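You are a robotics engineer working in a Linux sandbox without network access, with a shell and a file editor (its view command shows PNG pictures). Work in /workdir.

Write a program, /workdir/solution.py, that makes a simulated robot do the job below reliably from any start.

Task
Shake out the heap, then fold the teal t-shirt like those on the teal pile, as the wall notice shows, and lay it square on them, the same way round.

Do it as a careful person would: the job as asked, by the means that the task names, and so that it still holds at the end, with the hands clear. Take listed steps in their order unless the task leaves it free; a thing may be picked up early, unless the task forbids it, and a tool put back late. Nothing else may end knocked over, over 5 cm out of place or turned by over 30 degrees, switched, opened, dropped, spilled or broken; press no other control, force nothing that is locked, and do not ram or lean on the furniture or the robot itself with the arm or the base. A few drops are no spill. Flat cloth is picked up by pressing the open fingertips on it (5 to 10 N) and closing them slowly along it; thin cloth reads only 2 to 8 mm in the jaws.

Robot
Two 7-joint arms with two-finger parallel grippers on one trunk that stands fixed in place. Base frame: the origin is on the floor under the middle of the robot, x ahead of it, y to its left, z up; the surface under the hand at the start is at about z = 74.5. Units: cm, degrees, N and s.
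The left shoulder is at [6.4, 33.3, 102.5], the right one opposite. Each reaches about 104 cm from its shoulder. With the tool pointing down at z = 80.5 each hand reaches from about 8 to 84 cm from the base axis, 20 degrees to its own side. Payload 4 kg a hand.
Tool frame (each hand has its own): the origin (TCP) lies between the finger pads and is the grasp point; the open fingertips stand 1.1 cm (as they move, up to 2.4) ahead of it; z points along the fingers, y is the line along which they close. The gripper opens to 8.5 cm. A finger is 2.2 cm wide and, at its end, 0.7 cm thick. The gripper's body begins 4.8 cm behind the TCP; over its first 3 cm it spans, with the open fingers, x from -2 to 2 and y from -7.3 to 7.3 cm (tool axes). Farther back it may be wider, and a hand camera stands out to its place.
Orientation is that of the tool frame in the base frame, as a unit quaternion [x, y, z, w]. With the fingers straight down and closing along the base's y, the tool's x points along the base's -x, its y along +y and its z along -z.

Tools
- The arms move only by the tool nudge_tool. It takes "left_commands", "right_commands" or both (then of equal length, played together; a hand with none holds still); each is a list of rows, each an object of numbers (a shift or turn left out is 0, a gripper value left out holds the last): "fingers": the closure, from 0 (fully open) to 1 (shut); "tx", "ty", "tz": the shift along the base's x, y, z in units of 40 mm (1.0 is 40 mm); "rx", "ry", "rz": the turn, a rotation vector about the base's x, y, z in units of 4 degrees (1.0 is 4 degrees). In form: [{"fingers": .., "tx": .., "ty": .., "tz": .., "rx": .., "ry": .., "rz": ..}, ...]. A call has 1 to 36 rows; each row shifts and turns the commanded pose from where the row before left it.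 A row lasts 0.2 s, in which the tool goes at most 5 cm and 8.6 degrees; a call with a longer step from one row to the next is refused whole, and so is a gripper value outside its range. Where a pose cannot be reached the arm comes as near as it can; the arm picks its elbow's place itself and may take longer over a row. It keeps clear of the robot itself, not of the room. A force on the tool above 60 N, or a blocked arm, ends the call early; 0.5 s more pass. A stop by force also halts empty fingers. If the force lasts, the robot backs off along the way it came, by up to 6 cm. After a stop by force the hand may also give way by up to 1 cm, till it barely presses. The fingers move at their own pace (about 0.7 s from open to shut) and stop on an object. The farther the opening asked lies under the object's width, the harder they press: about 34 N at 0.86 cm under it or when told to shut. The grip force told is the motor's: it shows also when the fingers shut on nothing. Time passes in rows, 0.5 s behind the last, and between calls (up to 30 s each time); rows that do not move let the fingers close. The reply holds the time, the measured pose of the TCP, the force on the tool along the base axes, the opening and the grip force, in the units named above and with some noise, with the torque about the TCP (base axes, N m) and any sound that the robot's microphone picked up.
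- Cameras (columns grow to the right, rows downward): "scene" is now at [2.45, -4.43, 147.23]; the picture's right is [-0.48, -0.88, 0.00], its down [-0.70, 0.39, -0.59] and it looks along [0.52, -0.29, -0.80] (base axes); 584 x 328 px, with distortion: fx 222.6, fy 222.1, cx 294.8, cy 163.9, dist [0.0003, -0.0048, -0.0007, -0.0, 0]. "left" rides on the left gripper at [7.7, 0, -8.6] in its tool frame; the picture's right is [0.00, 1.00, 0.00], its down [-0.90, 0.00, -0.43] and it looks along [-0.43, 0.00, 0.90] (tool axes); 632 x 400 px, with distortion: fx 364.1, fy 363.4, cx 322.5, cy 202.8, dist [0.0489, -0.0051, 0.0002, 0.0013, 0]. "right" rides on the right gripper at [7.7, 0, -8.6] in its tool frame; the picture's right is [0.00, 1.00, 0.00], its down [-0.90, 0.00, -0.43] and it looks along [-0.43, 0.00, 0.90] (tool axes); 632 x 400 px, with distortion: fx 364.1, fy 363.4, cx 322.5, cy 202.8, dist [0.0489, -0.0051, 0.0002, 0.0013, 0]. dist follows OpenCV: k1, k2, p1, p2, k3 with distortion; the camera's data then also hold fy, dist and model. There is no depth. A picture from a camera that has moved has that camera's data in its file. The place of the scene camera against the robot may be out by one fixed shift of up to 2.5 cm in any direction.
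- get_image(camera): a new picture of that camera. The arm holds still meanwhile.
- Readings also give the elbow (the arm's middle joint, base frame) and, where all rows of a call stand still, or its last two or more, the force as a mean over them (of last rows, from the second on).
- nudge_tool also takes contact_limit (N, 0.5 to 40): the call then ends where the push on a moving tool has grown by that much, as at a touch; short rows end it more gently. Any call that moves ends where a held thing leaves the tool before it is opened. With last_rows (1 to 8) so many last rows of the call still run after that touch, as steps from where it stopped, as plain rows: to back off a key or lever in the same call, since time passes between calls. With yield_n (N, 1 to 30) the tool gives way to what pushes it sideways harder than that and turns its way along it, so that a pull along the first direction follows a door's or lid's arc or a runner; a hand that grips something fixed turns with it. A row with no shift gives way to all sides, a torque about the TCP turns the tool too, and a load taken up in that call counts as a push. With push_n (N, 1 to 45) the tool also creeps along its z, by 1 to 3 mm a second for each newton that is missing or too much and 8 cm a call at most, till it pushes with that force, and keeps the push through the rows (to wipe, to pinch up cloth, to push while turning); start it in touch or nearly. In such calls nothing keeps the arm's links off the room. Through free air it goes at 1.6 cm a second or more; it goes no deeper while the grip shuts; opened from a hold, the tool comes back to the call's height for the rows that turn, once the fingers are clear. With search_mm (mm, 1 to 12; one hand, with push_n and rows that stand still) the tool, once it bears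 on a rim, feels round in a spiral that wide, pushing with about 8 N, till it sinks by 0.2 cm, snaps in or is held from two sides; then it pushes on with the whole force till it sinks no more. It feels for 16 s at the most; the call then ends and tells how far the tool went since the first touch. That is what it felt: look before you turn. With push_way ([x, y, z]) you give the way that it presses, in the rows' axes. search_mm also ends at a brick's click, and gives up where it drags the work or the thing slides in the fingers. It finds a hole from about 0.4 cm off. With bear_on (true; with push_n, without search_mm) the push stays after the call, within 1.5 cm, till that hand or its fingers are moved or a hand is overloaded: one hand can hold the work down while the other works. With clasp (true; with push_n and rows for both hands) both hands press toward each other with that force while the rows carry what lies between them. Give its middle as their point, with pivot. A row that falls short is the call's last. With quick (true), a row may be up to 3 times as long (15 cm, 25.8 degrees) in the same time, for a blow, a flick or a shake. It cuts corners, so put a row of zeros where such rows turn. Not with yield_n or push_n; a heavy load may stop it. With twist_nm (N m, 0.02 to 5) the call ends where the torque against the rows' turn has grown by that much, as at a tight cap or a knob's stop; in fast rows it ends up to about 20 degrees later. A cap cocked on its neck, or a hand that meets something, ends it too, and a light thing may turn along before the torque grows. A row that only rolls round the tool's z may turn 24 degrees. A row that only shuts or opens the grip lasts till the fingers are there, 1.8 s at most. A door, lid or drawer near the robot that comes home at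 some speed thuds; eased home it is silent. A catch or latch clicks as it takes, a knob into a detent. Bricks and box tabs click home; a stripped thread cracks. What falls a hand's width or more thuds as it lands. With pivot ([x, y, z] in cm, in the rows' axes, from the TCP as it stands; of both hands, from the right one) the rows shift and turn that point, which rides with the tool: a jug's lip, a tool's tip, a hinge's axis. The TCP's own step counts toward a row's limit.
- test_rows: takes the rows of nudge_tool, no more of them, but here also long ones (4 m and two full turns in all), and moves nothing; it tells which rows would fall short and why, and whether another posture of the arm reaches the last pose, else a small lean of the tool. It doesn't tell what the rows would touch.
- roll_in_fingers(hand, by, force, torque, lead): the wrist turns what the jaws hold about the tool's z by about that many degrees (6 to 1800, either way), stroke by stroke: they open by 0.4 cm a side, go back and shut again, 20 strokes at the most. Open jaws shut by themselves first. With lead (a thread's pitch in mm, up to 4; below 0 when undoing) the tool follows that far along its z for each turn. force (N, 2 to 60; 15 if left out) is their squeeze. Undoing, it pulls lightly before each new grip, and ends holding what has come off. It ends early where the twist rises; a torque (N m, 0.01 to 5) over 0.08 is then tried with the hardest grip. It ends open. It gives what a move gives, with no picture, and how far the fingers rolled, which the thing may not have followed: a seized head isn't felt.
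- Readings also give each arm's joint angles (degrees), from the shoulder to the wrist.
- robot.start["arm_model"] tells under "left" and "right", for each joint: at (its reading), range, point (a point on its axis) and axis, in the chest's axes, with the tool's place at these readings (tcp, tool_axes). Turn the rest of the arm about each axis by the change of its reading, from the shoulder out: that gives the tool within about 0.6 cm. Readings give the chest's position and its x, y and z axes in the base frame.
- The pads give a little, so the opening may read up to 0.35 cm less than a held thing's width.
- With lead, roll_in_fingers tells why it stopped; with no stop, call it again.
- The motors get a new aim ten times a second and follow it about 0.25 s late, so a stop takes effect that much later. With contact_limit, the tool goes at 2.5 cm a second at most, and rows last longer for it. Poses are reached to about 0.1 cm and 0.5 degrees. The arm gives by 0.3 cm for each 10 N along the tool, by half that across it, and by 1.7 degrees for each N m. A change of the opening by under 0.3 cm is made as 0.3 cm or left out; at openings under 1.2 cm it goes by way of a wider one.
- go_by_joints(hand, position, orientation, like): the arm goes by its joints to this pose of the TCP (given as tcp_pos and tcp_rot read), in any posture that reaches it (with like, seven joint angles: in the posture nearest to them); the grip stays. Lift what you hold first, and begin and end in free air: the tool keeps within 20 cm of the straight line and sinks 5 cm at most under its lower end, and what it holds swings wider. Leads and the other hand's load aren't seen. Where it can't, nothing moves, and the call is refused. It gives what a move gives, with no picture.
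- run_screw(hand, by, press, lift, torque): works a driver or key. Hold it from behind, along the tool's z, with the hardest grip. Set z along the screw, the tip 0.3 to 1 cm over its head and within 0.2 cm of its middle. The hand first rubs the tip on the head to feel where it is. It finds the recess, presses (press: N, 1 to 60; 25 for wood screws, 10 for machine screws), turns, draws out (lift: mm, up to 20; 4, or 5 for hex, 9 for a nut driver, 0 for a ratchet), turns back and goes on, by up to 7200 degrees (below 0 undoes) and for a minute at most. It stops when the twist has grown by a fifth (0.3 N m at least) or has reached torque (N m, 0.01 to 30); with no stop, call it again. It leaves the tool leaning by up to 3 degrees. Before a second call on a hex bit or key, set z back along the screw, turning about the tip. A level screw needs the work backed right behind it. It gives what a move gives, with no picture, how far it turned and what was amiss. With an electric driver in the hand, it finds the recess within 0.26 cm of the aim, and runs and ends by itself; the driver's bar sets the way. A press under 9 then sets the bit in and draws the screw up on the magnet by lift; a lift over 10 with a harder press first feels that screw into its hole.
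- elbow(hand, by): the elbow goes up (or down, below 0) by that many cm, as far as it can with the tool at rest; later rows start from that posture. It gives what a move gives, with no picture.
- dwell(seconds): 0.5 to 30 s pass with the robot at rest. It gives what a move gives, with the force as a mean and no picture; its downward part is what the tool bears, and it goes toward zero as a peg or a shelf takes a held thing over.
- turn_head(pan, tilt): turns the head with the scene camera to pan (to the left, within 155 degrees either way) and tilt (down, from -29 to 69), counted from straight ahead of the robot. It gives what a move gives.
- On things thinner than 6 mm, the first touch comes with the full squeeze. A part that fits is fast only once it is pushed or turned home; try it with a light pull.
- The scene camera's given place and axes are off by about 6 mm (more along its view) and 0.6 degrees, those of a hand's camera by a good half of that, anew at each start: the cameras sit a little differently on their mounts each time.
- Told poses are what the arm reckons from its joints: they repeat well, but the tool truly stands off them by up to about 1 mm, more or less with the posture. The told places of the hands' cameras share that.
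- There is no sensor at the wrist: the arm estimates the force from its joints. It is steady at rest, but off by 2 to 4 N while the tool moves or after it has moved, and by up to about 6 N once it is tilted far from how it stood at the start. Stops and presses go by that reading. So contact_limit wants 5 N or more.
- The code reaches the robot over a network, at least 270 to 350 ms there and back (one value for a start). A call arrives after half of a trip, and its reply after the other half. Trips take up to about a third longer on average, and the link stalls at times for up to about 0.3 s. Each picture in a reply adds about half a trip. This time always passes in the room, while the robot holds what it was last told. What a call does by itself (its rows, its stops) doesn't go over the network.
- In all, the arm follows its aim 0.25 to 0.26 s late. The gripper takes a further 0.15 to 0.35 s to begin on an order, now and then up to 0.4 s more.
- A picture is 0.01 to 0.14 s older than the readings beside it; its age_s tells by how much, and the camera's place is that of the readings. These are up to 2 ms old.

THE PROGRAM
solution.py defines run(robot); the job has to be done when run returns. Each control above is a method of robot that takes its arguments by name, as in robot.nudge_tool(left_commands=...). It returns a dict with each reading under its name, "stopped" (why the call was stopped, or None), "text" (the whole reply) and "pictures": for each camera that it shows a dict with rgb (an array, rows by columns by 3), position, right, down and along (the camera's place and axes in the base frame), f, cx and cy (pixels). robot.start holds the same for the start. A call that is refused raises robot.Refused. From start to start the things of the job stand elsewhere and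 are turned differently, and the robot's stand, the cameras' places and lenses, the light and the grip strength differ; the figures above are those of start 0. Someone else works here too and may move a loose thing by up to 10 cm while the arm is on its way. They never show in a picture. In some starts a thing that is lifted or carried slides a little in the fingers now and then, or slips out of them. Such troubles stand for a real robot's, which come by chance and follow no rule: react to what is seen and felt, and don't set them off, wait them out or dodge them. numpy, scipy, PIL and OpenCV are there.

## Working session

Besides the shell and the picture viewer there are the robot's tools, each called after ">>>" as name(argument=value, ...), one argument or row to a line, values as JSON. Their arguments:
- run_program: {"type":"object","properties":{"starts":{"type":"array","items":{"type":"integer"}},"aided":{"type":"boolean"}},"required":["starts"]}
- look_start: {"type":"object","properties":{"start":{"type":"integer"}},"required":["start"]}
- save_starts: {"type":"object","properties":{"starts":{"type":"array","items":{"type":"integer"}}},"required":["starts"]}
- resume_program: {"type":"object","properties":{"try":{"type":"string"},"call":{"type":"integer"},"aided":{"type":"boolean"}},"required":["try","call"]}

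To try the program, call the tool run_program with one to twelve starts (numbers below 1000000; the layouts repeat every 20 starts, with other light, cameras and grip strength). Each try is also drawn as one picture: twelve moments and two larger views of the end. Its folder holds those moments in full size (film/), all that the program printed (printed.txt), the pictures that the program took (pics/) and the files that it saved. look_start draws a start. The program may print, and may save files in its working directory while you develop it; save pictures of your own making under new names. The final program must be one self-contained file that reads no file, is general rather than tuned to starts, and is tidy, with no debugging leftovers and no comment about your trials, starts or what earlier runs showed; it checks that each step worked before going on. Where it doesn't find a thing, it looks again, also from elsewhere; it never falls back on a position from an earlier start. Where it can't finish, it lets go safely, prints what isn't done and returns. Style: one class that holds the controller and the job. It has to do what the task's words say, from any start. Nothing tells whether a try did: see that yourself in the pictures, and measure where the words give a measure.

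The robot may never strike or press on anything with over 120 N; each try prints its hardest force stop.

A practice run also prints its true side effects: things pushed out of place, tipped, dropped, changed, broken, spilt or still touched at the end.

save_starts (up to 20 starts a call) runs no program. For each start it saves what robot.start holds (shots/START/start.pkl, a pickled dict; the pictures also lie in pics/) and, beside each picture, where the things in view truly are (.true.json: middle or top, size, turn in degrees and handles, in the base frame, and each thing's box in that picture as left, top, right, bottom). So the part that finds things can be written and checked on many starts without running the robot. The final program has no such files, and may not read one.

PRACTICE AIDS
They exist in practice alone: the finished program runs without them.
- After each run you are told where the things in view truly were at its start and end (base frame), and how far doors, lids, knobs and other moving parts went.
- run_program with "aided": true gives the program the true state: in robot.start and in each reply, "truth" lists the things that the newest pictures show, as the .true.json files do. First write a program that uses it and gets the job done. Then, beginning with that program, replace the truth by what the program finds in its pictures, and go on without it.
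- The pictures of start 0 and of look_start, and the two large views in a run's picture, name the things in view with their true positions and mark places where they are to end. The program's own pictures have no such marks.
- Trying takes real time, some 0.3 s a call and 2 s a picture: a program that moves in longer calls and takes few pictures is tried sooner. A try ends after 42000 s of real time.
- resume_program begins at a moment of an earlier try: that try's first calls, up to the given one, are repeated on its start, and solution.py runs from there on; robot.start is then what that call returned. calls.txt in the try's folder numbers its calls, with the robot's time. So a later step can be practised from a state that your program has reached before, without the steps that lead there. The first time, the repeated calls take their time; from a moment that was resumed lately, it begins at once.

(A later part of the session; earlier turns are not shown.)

```bash
cd /workdir; echo ------; cat solution.py; ls runs dev
```

```text
------
import sys; sys.path.insert(0,'/workdir/dev')
from bot import *
def look(c,u,via=[]): return via+[[u,77.5,53,90,25,0]]
def job(c):
    a,b=np.array([-15.8,51.2]),np.array([-21.3,103.4]); D=np.linalg.norm(a-b)-.7
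    S={L:stance(L,a,0,tilt=20),R:stance(R,b,10,tilt=40)}; c.log(S,D)
    c.pinch(S,4.5,via={R:[[-16,92,28,100,35,0]]}).go(left=up(S[L],3),right=up(S[R],3)).play('pinch'); c.pic(L); c.pic(R)
    if min(c.gap(L),c.gap(R))<.15: return
    def pair(l,ru,rz,az,tilt): return [ru,l[1]+np.sqrt(D*D-(ru-l[0])**2-(rz-l[2])**2),rz,az,tilt,0]
    Ls=[[-8,53,25,80,30,0],[5,54,52,72,50,0],[17,54,59,66,55,0]]; Rs=[pair(l,*x) for l,x in zip(Ls,((-12,30,100,45),(8,60,92,65),(36,66,85,70)))]
    c.go(left=Ls,right=Rs).play('lift'); c.pic('scene')
    F=np.array([-11,50.3,0]); xl,xr=20.5,25.
    Ls=[[17,52.5,43,68,45,0],[-17,52.3,9,85,20,0],[-11-xl+.5,52.3,3.5,90,20,0]]; Rs=[pair(l,*x) for l,x in zip(Ls,((20,49,88,55),(-19,12,100,45),(-11-xr+1,4.5,115,55)))]
    c.go(left=Ls,right=Rs).play('lay'); c.pic('scene'); c.pic(L)
    EL=np.r_[-11-(29.8-xl),52.3,2.2,90,20,0]; ER=np.r_[-11-(29.8-xr),Rs[-1][1]-.3,2.2,98,42,0]
    c.go(left=arc(c.P[L],EL,2.5),right=arc(c.P[R],ER,5.5),step=3.5).creep({L:3.5,R:3.5},4,(.15,0,.1)).go(left=up(c.P[L],7),right=up(c.P[R],7))
    c.go(left=[[-28,45,14,85,20],[-34,38,16,85,15]],right=look(c,-4,[[-10,92,28,95,32]]),gap={R:8.5}).play('fold'); p=c.pic(R)
    if not DRY:
        v=View(p).pick((-10,80)); T0=along([(12,0),HEM,PIT,CUFF,TIP,MID,SHO,NECK]); F,sc=v.fit(T0,[F+[du,0,da] for du in(-3,0,3) for da in(-4,0,4)]); c.log('fit',F,sc)
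        cv2.imwrite('fit.png',v.draw(place(F,T0),sc=2))
        def corner(q,d):
            q=place(F,np.array(q)); d=place([0,0,F[2]],np.array(d)/np.hypot(*d)); r=v.rim[np.linalg.norm(v.rim-q,axis=1)<6]; return r[np.argmax(r@d)],d
        e,d=corner(HEM,(1,-1)); a=e-2.5*d; e,d=corner(TIP,(1,0)); b=e-3*d; c.log(a,b)
    else: a,b=place(F,np.array([[20.6,1.9],[32.6,48.3]]))
    a[1]=max(a[1],49.8); ex=place([0,0,F[2]],np.array([1.,0])); m=lambda q:q-ex*2*((q-F[:2])@ex-14.9)
    S={L:stance(L,a,F[2]),R:stance(R,b,F[2],tilt=20)}; c.log(S)
    c.pinch(S,4.5,via={L:[[-10,48,14,80,15,0]],R:[[10,88,28,88,25,0]]}).go(left=up(S[L],1),right=up(S[R],2)).play('pinch')
    if min(c.gap(L),c.gap(R))<.15: return
    EL=stance(L,m(a),F[2],z=2,near=S[L]); ER=stance(R,m(b),F[2],z=2.4,tilt=20); c.log(EL,ER)
    c.go(left=arc(c.P[L],EL,3),right=arc(c.P[R],ER,9.5),step=3.5).creep({L:3.5,R:3.5},4,(-.15,0,.1)).go(left=up(c.P[L],7),right=up(c.P[R],7))
    c.go(left=[[-18,45,14,80,20,0],[-34,38,16,85,15,0]],right=look(c,-11,[[-11,90,28,95,30,0]]),gap={R:8.5}).play('fold'); c.pic(R); c.pic('scene')
def run(robot): main(robot,job)
dev:
__pycache__
a.pkl
a.png
a123.png
a456.png
af.pkl
b.pkl
b.png
b123.png
b456.png
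batch.t0
bf.pkl
bot.py
cloth.py
dry.py
exp006.py
geo.py
hands.py
ix.py
jit.py
kin.py
lib.py
mock.py
mont.py
o.png
o2.png
per.py
render.py
t1.py
t10.py
t11.py
t2.py
t3.py
t4.py
t5.py
t6.py
t7.py
t8.py
t9.py
tl.py
tv.py
two.sh

runs:
002_start1
003_start0
004_start0
005_start0
005_start1
005_start10
005_start11
005_start2
005_start3
005_start4
005_start5
005_start6
005_start7
005_start8
005_start9
006_start0
007_start0
008_start0
009_start0
010_start0
011_start0
012_start0
013_start0
014_start0
015_start0
016_start0
017_start0
```

```bash
cd /workdir/dev; cat bot.py; echo -------; cat per.py; echo ------; cat tv.py; echo -----; cat dry.py; echo ----; cat mock.py
```

```text
"""harness; pose = [u, v, height of the shut fingertips over the table, lean azimuth, tilt, roll]"""
import sys,time,os,json
sys.path.insert(0,'/workdir/dev')
from per import *
SH={L:np.array([-28.1,-19,28.]),R:np.array([19.6,27.8,28.])}
def radial(h,p): return np.degrees(np.arctan2(p[1]-SH[h][1],p[0]-SH[h][0]))
def rot(P): return tool(*P[3:6])
def tcp(P): return T(P[0],P[1],P[2]+ZT)-2.4*rot(P)[:,2]
def ahead(gap): return 2.4-1.3*(gap/8.5)**2.6
def strain(h,p,az,tilt):
    a,t=np.radians(az),np.radians(tilt); z=np.stack(np.broadcast_arrays(np.sin(t)*np.cos(a),np.sin(t)*np.sin(a),-np.cos(t)),-1)
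    w=np.asarray(p[:3])-33.35*z-SH[h]; r=np.hypot(w[...,0],w[...,1]); d=np.hypot(r,w[...,2])
    j4=np.arccos(np.clip((d*d-42.08**2-31.44**2)/(2*42.08*31.44),-1,1)); j2=np.arctan2(r,w[...,2])-np.arctan2(31.44*np.sin(j4),42.08+31.44*np.cos(j4))
    f=j2+j4; fore=np.stack([np.sin(f)*w[...,0]/r,np.sin(f)*w[...,1]/r,np.cos(f)],-1)
    j6=np.degrees(np.arccos(np.clip((fore*z).sum(-1),-1,1))); under=(np.cos(f)*(z[...,0]*w[...,0]+z[...,1]*w[...,1])/r-np.sin(f)*z[...,2])
    j6=np.where(under<0,-j6,j6)
    return 20*np.maximum(0,d-71.5)+6*np.maximum(0,np.degrees(j4)-141)+3*np.maximum(0,10-j6)+3*np.maximum(0,j6-105)+3*np.maximum(0,12-r)
TS=np.arange(-60,140,.5)
def lean(h,P): return TS[np.argmin(np.abs(TS-P[4])+strain(h,P,P[3],TS))]
def stance(h,p,close,z=0.,tilt=0,near=None,w=1.):
    """pose with level fingertips over p that closes as nearly as can be along azimuth close"""
    p=np.array([p[0],p[1],z]); rad=radial(h,p)
    if not tilt and strain(h,p,rad,0.)<3: P=np.r_[p,rad,0,-((close-rad)%180-90)]
    else:
        D,Tt=np.meshgrid(np.arange(-70,71,2.),np.arange(0,66,1.)); err=np.abs((close-rad-D)%180-90)
        k=np.argmin(w*err+.7*np.abs(Tt-tilt)+strain(h,p+[0,0,.8],rad+D,Tt)); P=np.r_[p,rad+D.flat[k],Tt.flat[k],0]
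    a,t=np.radians(P[3:5]); P[:3]+=[*(.8*np.cos(t)*min(1,P[4]/15)*np.array([np.cos(a),np.sin(a)])),1.1*np.sin(t)]
    if near is not None and P[4]==0: P[5]+=180*np.round((P[3]-P[5]-near[3]+near[5])/180)
    return P
def up(P,dz): return np.r_[P[:2],P[2]+dz,P[3:]]
def arc(S0,S1,h,shape=((.1,.4),(.4,1),(.6,1),(.88,.5),(1,0))): return [up(S0+(S1-S0)*f,h*k) for f,k in shape]
class Bot:
    strict=True
    def __init__(s,robot):
        s.r=robot; s.last=robot.start; s.t0=time.time(); s.out=open('log.txt','w'); s.P={}; s.begin()
        for h in (L,R): s.sync(h)
    def log(s,*a): print(*a,file=sys.stdout if DRY else s.out,flush=True)
    def tip(s,h): return toT(s.last[h+'_tcp_pos']+2.4*Rot.from_quat(s.last[h+'_tcp_rot']).as_matrix()[:,2])-[0,0,ZT]
    def sync(s,h):
        p=s.tip(h); M=Rot.from_quat(s.last[h+'_tcp_rot']).as_matrix(); z=toT(M[:,2]); tilt=np.degrees(np.arccos(np.clip(-z[2],-1,1))); daz=(np.degrees(np.arctan2(z[1],z[0]))-radial(h,p)+180)%360-180
        if tilt<2: daz=tilt=0
        if abs(daz)>110: daz=daz%360-180; tilt=-tilt
        M=tool(radial(h,p)+daz,tilt).T@M; s.P[h]=np.r_[p,radial(h,p)+daz,tilt,np.degrees(np.arctan2(M[1,0],M[0,0]))]
    def state(s,tag=''):
        r=s.last; o=f"[{r['t']:.1f}|{time.time()-s.t0:.0f}] {tag}"
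        for h in (L,R): o+=f" {h[0].upper()}{s.tip(h)} F{toT(r[h+'_ft_force']).round().astype(int)} g{r[h+'_finger_gap']:.2f} q{','.join(str(round(x)) for x in r[h+'_joint angles'])}"
        for l in r['text'].split('\n'):
            if l and not l.startswith(('t:','left_','right_','chest','head pan','stops so far','taken')) and 'allow a turn' not in l: o+='\n   ! '+l[:200]
        s.log(o)
    def trace(s,W,step=4.8,turn=8.):
        fine={}; n=max(map(len,W.values()))
        for h,w in W.items():
            o=[s.P[h]]
            for P in w: o.append(np.r_[P,o[-1][len(P):]])
            o=[o[0]]*(n+1-len(o))+o; fine[h]=np.vstack([o[:1]]+[np.linspace(a,b,17)[1:] for a,b in zip(o,o[1:])])
            for P in fine[h][1:]: P[4]=lean(h,P)
            s.P[h]=np.r_[fine[h][-1]]
        cost=0
        for h,Fh in fine.items():
            Q=Rot.from_matrix([rot(P) for P in Fh]); cost=np.maximum(cost,np.maximum(np.linalg.norm(np.diff([tcp(P) for P in Fh],axis=0),axis=1)/step,np.degrees((Q[1:]*Q[:-1].inv()).magnitude())/turn))
        c=np.r_[0,np.cumsum(cost+1e-9)]; t=np.linspace(0,c[-1],int(np.ceil(c[-1]))+1)[1:]
        return {h:[np.array([np.interp(x,c,Fh[:,k]) for k in range(6)]) for x in t] for h,Fh in fine.items()}
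    def begin(s): s.q={L:[],R:[]}; return s
    def add(s,tr,gap={}):
        n=len(next(iter(tr.values())))
        for h in (L,R): s.q[h]+=[(tr[h][i] if h in tr else None,gap.get(h)) for i in range(n)]
        return s
    def go(s,left=None,right=None,step=4.8,turn=8.,gap={}):
        return s.add(s.trace({h:(w if np.ndim(w[0]) else [w]) for h,w in ((L,left),(R,right)) if w is not None},step,turn),gap)
    def hold(s,n=1): return s.add({L:[None]*n})
    def creep(s,gap,n,d=(0,0,.05)):
        """short rows during which the fingers go to these gaps"""
        tr={h:[s.P[h]+np.r_[d,0,0,0]*k for k in range(1,n+1)] for h in gap}
        for h in gap: s.P[h]=tr[h][-1]
        return s.add(tr,gap)
    def pinch(s,S,gap=4.,via={},deep=.2):
        S={h:up(P,-(2.4-ahead(gap))*np.cos(np.radians(P[4]))) for h,P in S.items()}
        s.go(**{h:via.get(h,[])+[up(S[h],7),up(S[h],2)] for h in S},gap={h:gap for h in S}).go(**{h:up(S[h],-deep) for h in S},step=1.5).play('down')
        return s.creep({h:0 for h in S},5)
    def play(s,tag='',**kw):
        n=len(s.q[L]); k=-(-n//36); ok=True
        for part in np.array_split(np.arange(n),k):
            a={}
            for h in (L,R):
                q=[s.q[h][i] for i in part]
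                if all(P is None and g is None for P,g in q): continue
                p0=np.array(s.last[h+'_tcp_pos']); R0=Rot.from_quat(s.last[h+'_tcp_rot']).as_matrix(); rows=[]
                for P,g in q:
                    row={'tx':0.}
                    if P is not None:
                        d=tcp(P)-p0; w=np.degrees(Rot.from_matrix(rot(P)@R0.T).as_rotvec()); m=3 if kw.get('quick') else 1
                        d*=min(1,4.98*m/(np.linalg.norm(d)+1e-9)); w*=min(1,8.55*m/(np.linalg.norm(w)+1e-9))
                        row=dict(zip(('tx','ty','tz','rx','ry','rz'),map(float,np.r_[d,w]/4))); p0=p0+d; R0=Rot.from_rotvec(np.radians(w)).as_matrix()@R0
                    if g is not None: row['fingers']=float(1-g/8.5)
                    rows.append(row)
                a[h+'_commands']=rows
            s.last=s.r.nudge_tool(**a,**kw); s.state(f'{tag}({len(part)})')
            if s.last['stopped'] or 'out of reach' in s.last['text']:
                ok=False; [s.sync(h) for h in (L,R)]
                if s.strict: raise Halt()
                break
        s.begin(); return ok
    def head(s,pan,tilt): s.last=s.r.turn_head(pan=pan,tilt=tilt)
    def pic(s,c):
        r=s.r.get_image(camera=c); tr=r.get('truth')
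        for t in (tr['things'] if isinstance(tr,dict) else tr or []):
            if 'own_corners' in t and 'folded' not in t['name']: s.truth=toT(t['own_corners'])-[0,0,ZT]; s.log('   truth',s.truth.round(1).tolist(),'neck',toT(t['neck'])-[0,0,ZT],'open',t['lies_open'],'top',round(t['top_z']-ZT,1))
        return r['pictures'][c]
    def gap(s,h): return s.last[h+'_finger_gap']
def main(robot,f):
    c=Bot(robot); c.state('start '+time.strftime('%H:%M:%S'))
    try: f(c)
    except Halt: c.log('halted')
    finally: json.dump({k:np.asarray(v).tolist() for k,v in c.last.items() if 'joint angles' in k or 'gap' in k},open('end.json','w'))
-------
from ix import *
PX=4.; BOX=(-66,100,36,121)
GV,GU=np.meshgrid(np.arange(BOX[2],BOX[3],1/PX),np.arange(BOX[0],BOX[1],1/PX),indexing='ij')
HEM,PIT,CUFF,TIP,MID,SHO,NECK=(22.4,0),(22.6,40),(26.2,37.3),(35.4,48),(28.6,55),(20.5,60.6),(7.8,67)
def along(poly,step=1.):
    P=np.array(poly,float); s=np.r_[0,np.cumsum(np.linalg.norm(np.diff(P,axis=0),axis=1))]; t=np.arange(step/2,s[-1],step)
    return np.stack([np.interp(t,s,P[:,k]) for k in (0,1)],1)
def place(pose,pts):
    pose=np.asarray(pose,float); pts=np.asarray(pts,float); a=np.radians(pose[...,2:3]); c,s=np.cos(a),np.sin(a)
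    o=np.stack([pose[...,0:1]+c*pts[...,0]-s*pts[...,1],pose[...,1:2]+s*pts[...,0]+c*pts[...,1]],-1)
    return o[...,0,:] if pts.ndim==1 else o
class View:
    def __init__(s,p,z=ZT+.4,cam='right',gap=8.5):
        s.p=p; uv=project(p,GU[...,None]*U+GV[...,None]*V+z*Z).astype(np.float32); rm=lambda im:cv2.remap(im,uv[...,0],uv[...,1],cv2.INTER_LINEAR)
        s.rgb=rm(p['rgb']); t=tealness(p['rgb']); ok=np.ones(t.shape,np.float32)
        if cam!='scene':
            for sg in (-1,1):
                P=np.array([[x,sg*(gap/2+y),zz] for x in(-1.3,1.3) for y,zz in((-.15,2.5-1.3*(gap/8.5)**2.6),(1.2,2.5-1.3*(gap/8.5)**2.6),(-.15,-3),(2.2,-1.5),(4.5,-5))])-[7.7,0,-8.6]
                q=P@np.array([[0,1,0],[-.9,0,-.43],[-.43,0,.9]]).T; cv2.fillConvexPoly(ok,cv2.convexHull((q[:,:2]/q[:,2:]*p['f']+[p['cx'],p['cy']]).astype(np.int32)),0)
            ok=cv2.erode(ok,np.ones((9,9))); ok[:3]=0
        s.seen=rm(ok)>.99; s.t=rm(t); s.base=np.percentile(s.t[s.seen&(GV>50)],15)
        m=ndi.binary_opening((s.t>s.base+.3)&s.seen,iterations=1); s.teal=m
        idx=ndi.distance_transform_edt(~s.seen,return_distances=False,return_indices=True); s.all=ndi.binary_fill_holes(m[tuple(idx)]&(ndi.distance_transform_edt(~s.seen)<6*PX)|m)
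    def pick(s,near):
        lab,n=ndi.label(s.all); big=np.isin(lab,np.nonzero(np.bincount(lab.ravel())>40*PX*PX)[0][1:]); k=np.argmin(np.where(big,np.hypot(GU-near[0],GV-near[1]),1e9)); s.mask=lab==lab.flat[k]
        s.sdf=ndi.gaussian_filter((ndi.distance_transform_edt(~s.mask)-ndi.distance_transform_edt(s.mask)+np.where(s.mask,.5,-.5))/PX,1); s.g=np.gradient(s.sdf,1/PX)[::-1]
        c=max(cv2.findContours(s.mask.astype(np.uint8),cv2.RETR_EXTERNAL,cv2.CHAIN_APPROX_NONE)[0],key=len)[:,0]/PX+[BOX[0],BOX[2]]; s.rim=along(np.r_[c,c[:1]],.5); s.pts=np.c_[GU[s.mask&s.seen],GV[s.mask&s.seen]]; return s
    def at(s,f,P): return ndi.map_coordinates(f,[(P[...,1]-BOX[2])*PX,(P[...,0]-BOX[0])*PX],order=1,mode='nearest')
    def fit(s,pts,guesses,tol=.8):
        Q=np.atleast_2d(np.array(guesses,float)); seen=s.seen.astype(np.float32)
        for sc in (4,3,2,2,1.5,1,1,tol,tol,tol):
            P=place(Q,pts); r=s.at(s.sdf,P); gx,gy=s.at(s.g[0],P),s.at(s.g[1],P); d=P-Q[:,None,:2]; k=s.at(seen,P)>.9
            J=np.stack([gx,gy,np.radians(gy*d[...,0]-gx*d[...,1])],-1); w=k/(1+(r/sc)**2)**2
            Q=Q-np.linalg.solve(np.einsum('gp,gpi,gpj->gij',w,J,J)+np.diag([.2,.2,.02]),np.einsum('gp,gpi,gp->gi',w,J,r)[...,None])[...,0]
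        P=place(Q,pts); r=s.at(s.sdf,P); k=s.at(seen,P)>.9; d=P-place(Q,np.array([0,35.]))[:,None]; out=(s.at(s.g[0],P)*d[...,0]+s.at(s.g[1],P)*d[...,1])/np.linalg.norm(d,axis=2)>-.6
        score=(k*out*np.exp(-(r/tol)**2/2)).sum(1)/np.maximum(k.sum(1),.7*len(pts)); b=np.argmax(score)
        return Q[b],score[b]
    def sleeve(s,side):
        m=np.array([side,1]); pts=along([CUFF,TIP,MID,SHO,NECK])*m; a,b=np.array(TIP)*m,np.array(SHO)*m; G=[]
        for i in range(0,len(s.rim),4):
            d=s.rim[(i-side*39)%len(s.rim)]-s.rim[i]; ang=np.degrees(np.arctan2(d[1],d[0])-np.arctan2(*(b-a)[::-1])); G.append([*(s.rim[i]-place([0,0,ang],a)),ang])
        return s.fit(pts,G,.6)
    def draw(s,*polys,box=(-66,60),sc=1.25):
        im=np.clip(s.rgb[...,::-1]*1.2*np.where(s.seen,1,.5)[...,None],0,255).astype(np.uint8); im=cv2.resize(im,None,fx=sc,fy=sc); f=lambda P:(((np.asarray(P)-[BOX[0],BOX[2]])*PX+.5)*sc).astype(np.int32)
        cv2.polylines(im,[f(s.rim)],True,(0,0,255),1)
        for P in polys:
            for q in f(P).reshape(-1,2): cv2.circle(im,tuple(map(int,q)),1,(0,255,255),-1)
        return im[::-1,int((box[0]-BOX[0])*PX*sc):int((box[1]-BOX[0])*PX*sc)]
if __name__=='__main__':
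    ims=[]
    for f,near in (('010_start0/pics/033_right',(0,85)),('012_start0/pics/045_right',(0,85)),('013_start0/pics/056_right',(0,85)),('015_start0/pics/030_right',(0,75))):
        t=time.time(); v=View(load(f'/workdir/runs/{f}.png'),cam=f.split('_')[-1]).pick(near); o=[]
        for side in (1,-1):
            q,sc=v.sleeve(side); print(f,side,q,round(sc,2),round(v.base,2),round(time.time()-t,2)); o.append(place(q,along([CUFF,TIP,MID,SHO,NECK])*[side,1]))
        ims.append(v.draw(*o))
    cv2.imwrite('o.png',np.vstack([np.hstack(ims[:2]),np.hstack(ims[2:])]))
------
"""tv.py RUN [filters]: log, raw pictures and top views -> o.png"""
import sys,glob,os
sys.path.insert(0,'/workdir/dev')
from kin import *; from geo import *
run=glob.glob('/workdir/runs/'+sys.argv[1]+'*')[0]
if os.path.exists(run+'/log.txt') and 'q' not in os.environ: print(open(run+'/log.txt').read())
if os.path.exists(run+'/calls.txt'): print(open(run+'/calls.txt').read().strip().split('\n')[-1])
fs=sorted(glob.glob(run+'/pics/*.png')); print([os.path.basename(f)[:-4] for f in fs]); ims=[]
box=eval(os.environ.get('box','-65,61,42,122')); s=632/(box[1]-box[0]); z=float(os.environ.get('z',74.8))
for a in sys.argv[2:] or [os.path.basename(f)[:3] for f in fs]:
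    t=a.startswith('t'); f=[f for f in fs if os.path.basename(f).startswith(a.lstrip('t').zfill(3))][0]; p=load(f); b=np.zeros((400,632,3),np.uint8)
    if t:
        vv,uu=np.meshgrid(box[3]-np.arange(400)/s,box[0]+np.arange(632)/s,indexing='ij'); uv=project(p,uu[...,None]*U+vv[...,None]*V+z*Z).astype(np.float32)
        b=cv2.remap(p['rgb'][...,::-1],uv[...,0],uv[...,1],cv2.INTER_CUBIC)
        for u in range(-70,130,10):
            x=int(round((u-box[0])*s)); cv2.putText(b,str(u),(x-8,396),0,.33,(0,255,255),1)
            for v in range(30,130,10): cv2.circle(b,(x,int(round((box[3]-v)*s))),1,(0,255,255),-1)
        for v in range(30,130,10): cv2.putText(b,str(v),(2,int((box[3]-v)*s)+3),0,.33,(0,255,255),1)
    else: b[:p['rgb'].shape[0],:p['rgb'].shape[1]]=p['rgb'][...,::-1]
    b=np.clip(b*1.25,0,255).astype(np.uint8); cv2.putText(b,a+os.path.basename(f)[3:-4],(30,14),0,.5,(0,255,255),1); ims.append(b)
if ims:
    c=min(2,len(ims)); ims+=[ims[0]*0]*(-len(ims)%c); cv2.imwrite('/workdir/dev/o.png',np.vstack([np.hstack(ims[i:i+c]) for i in range(0,len(ims),c)]))
-----
"""kinematic dry run of solution.py from the end of a try: dry.py RUN"""
import sys,os,re,importlib.util
sys.path.insert(0,'/workdir/dev')
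from mock import *
os.environ['DRY']='1'
from ix import *
import json
class M(Mock):
    def rep(s):
        r=Mock.rep(s); print('   q',s.q[L].round().astype(int),s.q[R].round().astype(int),'clear',getattr(s,'clear',0),'j6',np.round(getattr(s,'j6',0)),'dq',round(getattr(s,'dq',0))); return r
m=M(0)
st=json.load(open(sys.argv[1]))
for h in (L,R): m.q[h]=np.array(st[h+'_joint angles'],float); m.gap[h]=st[h+'_finger_gap']
pics=m.start['pictures']; m.start=m.rep(); m.start['pictures']=pics
os.makedirs('/tmp/dry',exist_ok=True); os.chdir('/tmp/dry'); os.environ['DRY']='1'
Ix.log=lambda s,*a:print(*a)
sp=importlib.util.spec_from_file_location('sol','/workdir/solution.py'); x=importlib.util.module_from_spec(sp); sp.loader.exec_module(x); x.run(m)
----
import sys,os,importlib.util,pickle
sys.path.insert(0,'/workdir/dev')
from kin import *
class Mock:
    class Refused(Exception): pass
    def __init__(s,n):
        s.start=pickle.load(open(f'/workdir/shots/{n%20}/start.pkl','rb')); s.arm={h:Arm(s.start,h) for h in('left','right')}
        s.q={h:s.arm[h].q0.copy() for h in s.arm}; s.t=0; s.gap={h:8.5 for h in s.arm}; s.note=''
    def rep(s):
        r={'t':s.t,'stopped':None,'text':s.note,'pictures':{}}; s.note=''; s.t+=.4
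        for h,a in s.arm.items():
            p,R,P,_=a.fk(s.q[h]); r.update({h+'_tcp_pos':p,h+'_tcp_rot':Rot.from_matrix(R).as_quat(),h+'_ft_force':np.zeros(3),h+'_finger_gap':s.gap[h],h+'_joint angles':s.q[h],h+'_elbow':P[3]})
        return r
    def nudge_tool(s,left_commands=None,right_commands=None,quick=False,**kw):
        C={h:r for h,r in (('left',left_commands),('right',right_commands)) if r}; n=len(next(iter(C.values()))); assert n<=36; cur={h:s.arm[h].fk(s.q[h])[:2] for h in C}; s.clear=(99,); s.j6=[999,-999]; s.dq=0
        for i in range(n):
            for h in C:
                r=C[h][i]; p,R=cur[h]
                d=4*np.array([r.get(k,0) for k in('tx','ty','tz')]); w=4*np.array([r.get(k,0) for k in('rx','ry','rz')]); k=3 if quick else 1
                if np.linalg.norm(d)>5*k or np.linalg.norm(w)>8.6*k: raise s.Refused(f'long row {h} {i} {d} {w}')
                p=p+d; R=Rot.from_rotvec(np.radians(w)).as_matrix()@R; cur[h]=p,R; q0=s.q[h]
                s.q[h],e,er,_=s.arm[h].ik(p,R,s.q[h],n=12,up=0); s.dq=max(s.dq,np.abs(s.q[h]-q0).max()); s.j6=[min(s.j6[0],s.q[h][5]),max(s.j6[1],s.q[h][5])]
                if e>.5 or er>2: s.note+=f'{h} out of reach row {i} {e:.1f} {er:.1f}\n'
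                if 'fingers' in r: s.gap[h]=max(.4,8.5*(1-r['fingers']))
            s.clear=min(s.clear,(*map(float,clearance(s.arm,s.q['left'],s.q['right'])),i))
            if s.note: break
        s.t+=.2*n+.5; return s.rep()
    def go_by_joints(s,hand,position,orientation,like=None):
        s.q[hand],e,er,_=s.arm[hand].ik(np.array(position),Rot.from_quat(orientation).as_matrix(),like); assert e<.3; s.t+=3; return s.rep()
    def turn_head(s,pan,tilt): s.t+=1.5; return s.rep()
    def dwell(s,seconds): s.t+=seconds; return s.rep()
    def get_image(s,camera): s.t+=.5; return {'pictures':{camera:s.start['pictures']['scene']}}
if __name__=='__main__':
    os.environ['START']=sys.argv[1]
    sp=importlib.util.spec_from_file_location('sol','/workdir/solution.py'); m=importlib.util.module_from_spec(sp); sp.loader.exec_module(m); m.run(Mock(int(sys.argv[1])))
    if os.path.exists('/workdir/dev/batch.t0'): os.remove('/workdir/dev/batch.t0')
```

>>> resume_program(
  try="017_start0",
  call=31,
  aided=true,
)

```text
start 0: the program ran to its end; ended at 109 s after 4 calls; force stops 0; side effects: shop tee is still touched; picture: runs/018_start0/film.png
truly, at the start (base frame, cm): teal t-shirt middle [60.8, -42.1, 78.9], its own corners (two of the hem, then the upper outer ends) [[53.6, -36.0, 74.9], [62.9, -41.5, 74.7], [46.3, -45.3, 75.7], [60.2, -33.0, 74.6]], the middle of its top edge [66.3, -52.1, 75.0], 12% lying open
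truly, at the end (base frame, cm): teal t-shirt middle [59.1, -58.9, 75.3], its own corners (two of the hem, then the upper outer ends) [[33.9, -40.7, 77.6], [46.7, -24.2, 77.1], [88.3, -53.3, 74.6], [60.8, -84.9, 75.6]], the middle of its top edge [76.3, -82.0, 74.7], 69% lying open
```

```bash
cd /workdir/dev; python3 tv.py 018; ls ../runs/018_start0 ../runs/018_start0/pics; cat ../runs/018_start0/printed.txt | tail
```

```text
[101.2|0] start 13:25:10 L[-28.1  42.   20.2] F[ 1  0 -1] g3.52 q64,36,37,78,-30,60,32 R[-8.1 79.9 55. ] F[-2  1  2] g8.47 q-16,29,-26,26,36,103,-34
{'left': array([-15.8,  52. ,   0.4,  90.1,  20. ,   0. ]), 'right': array([-21.4, 104. ,   0.7, 100.4,  40. ,   0. ])} 51.78895121832784
[105.2|35] down(15) L[-15.7  52.1   0.3] F[0 1 7] g4.56 q71,61,33,70,-40,39,14 R[-21.4 104.1   0.8] F[-3  0  6] g4.49 q-15,70,-9,51,50,28,-58
[107.8|143] pinch(6) L[-15.8  51.8   3.1] F[0 0 1] g0.29 q72,59,34,69,-38,42,13 R[-21.4 103.9   3.3] F[-2  1  0] g0.00 q-16,68,-12,51,50,32,-56
   truth [[4.8, 52.8, 3.1], [-15.9, 50.1, 2.6], [-24.7, 100.1, 0.1], [17.0, 103.0, 1.1]] neck [  4.  111.9   0.2] open 0.69 top 4.6
   truth [[4.8, 52.8, 3.1], [-15.9, 50.1, 2.6], [-24.7, 100.1, 0.1], [17.0, 103.0, 1.1]] neck [  4.  111.9   0.2] open 0.69 top 4.6

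35 108.8 s get_image
['051_left', '052_right']
../runs/018_start0:
calls.txt
end.json
film
film.png
log.txt
pics
printed.txt
solution.py

../runs/018_start0/pics:
051_left.json
051_left.png
052_right.json
052_right.png
```

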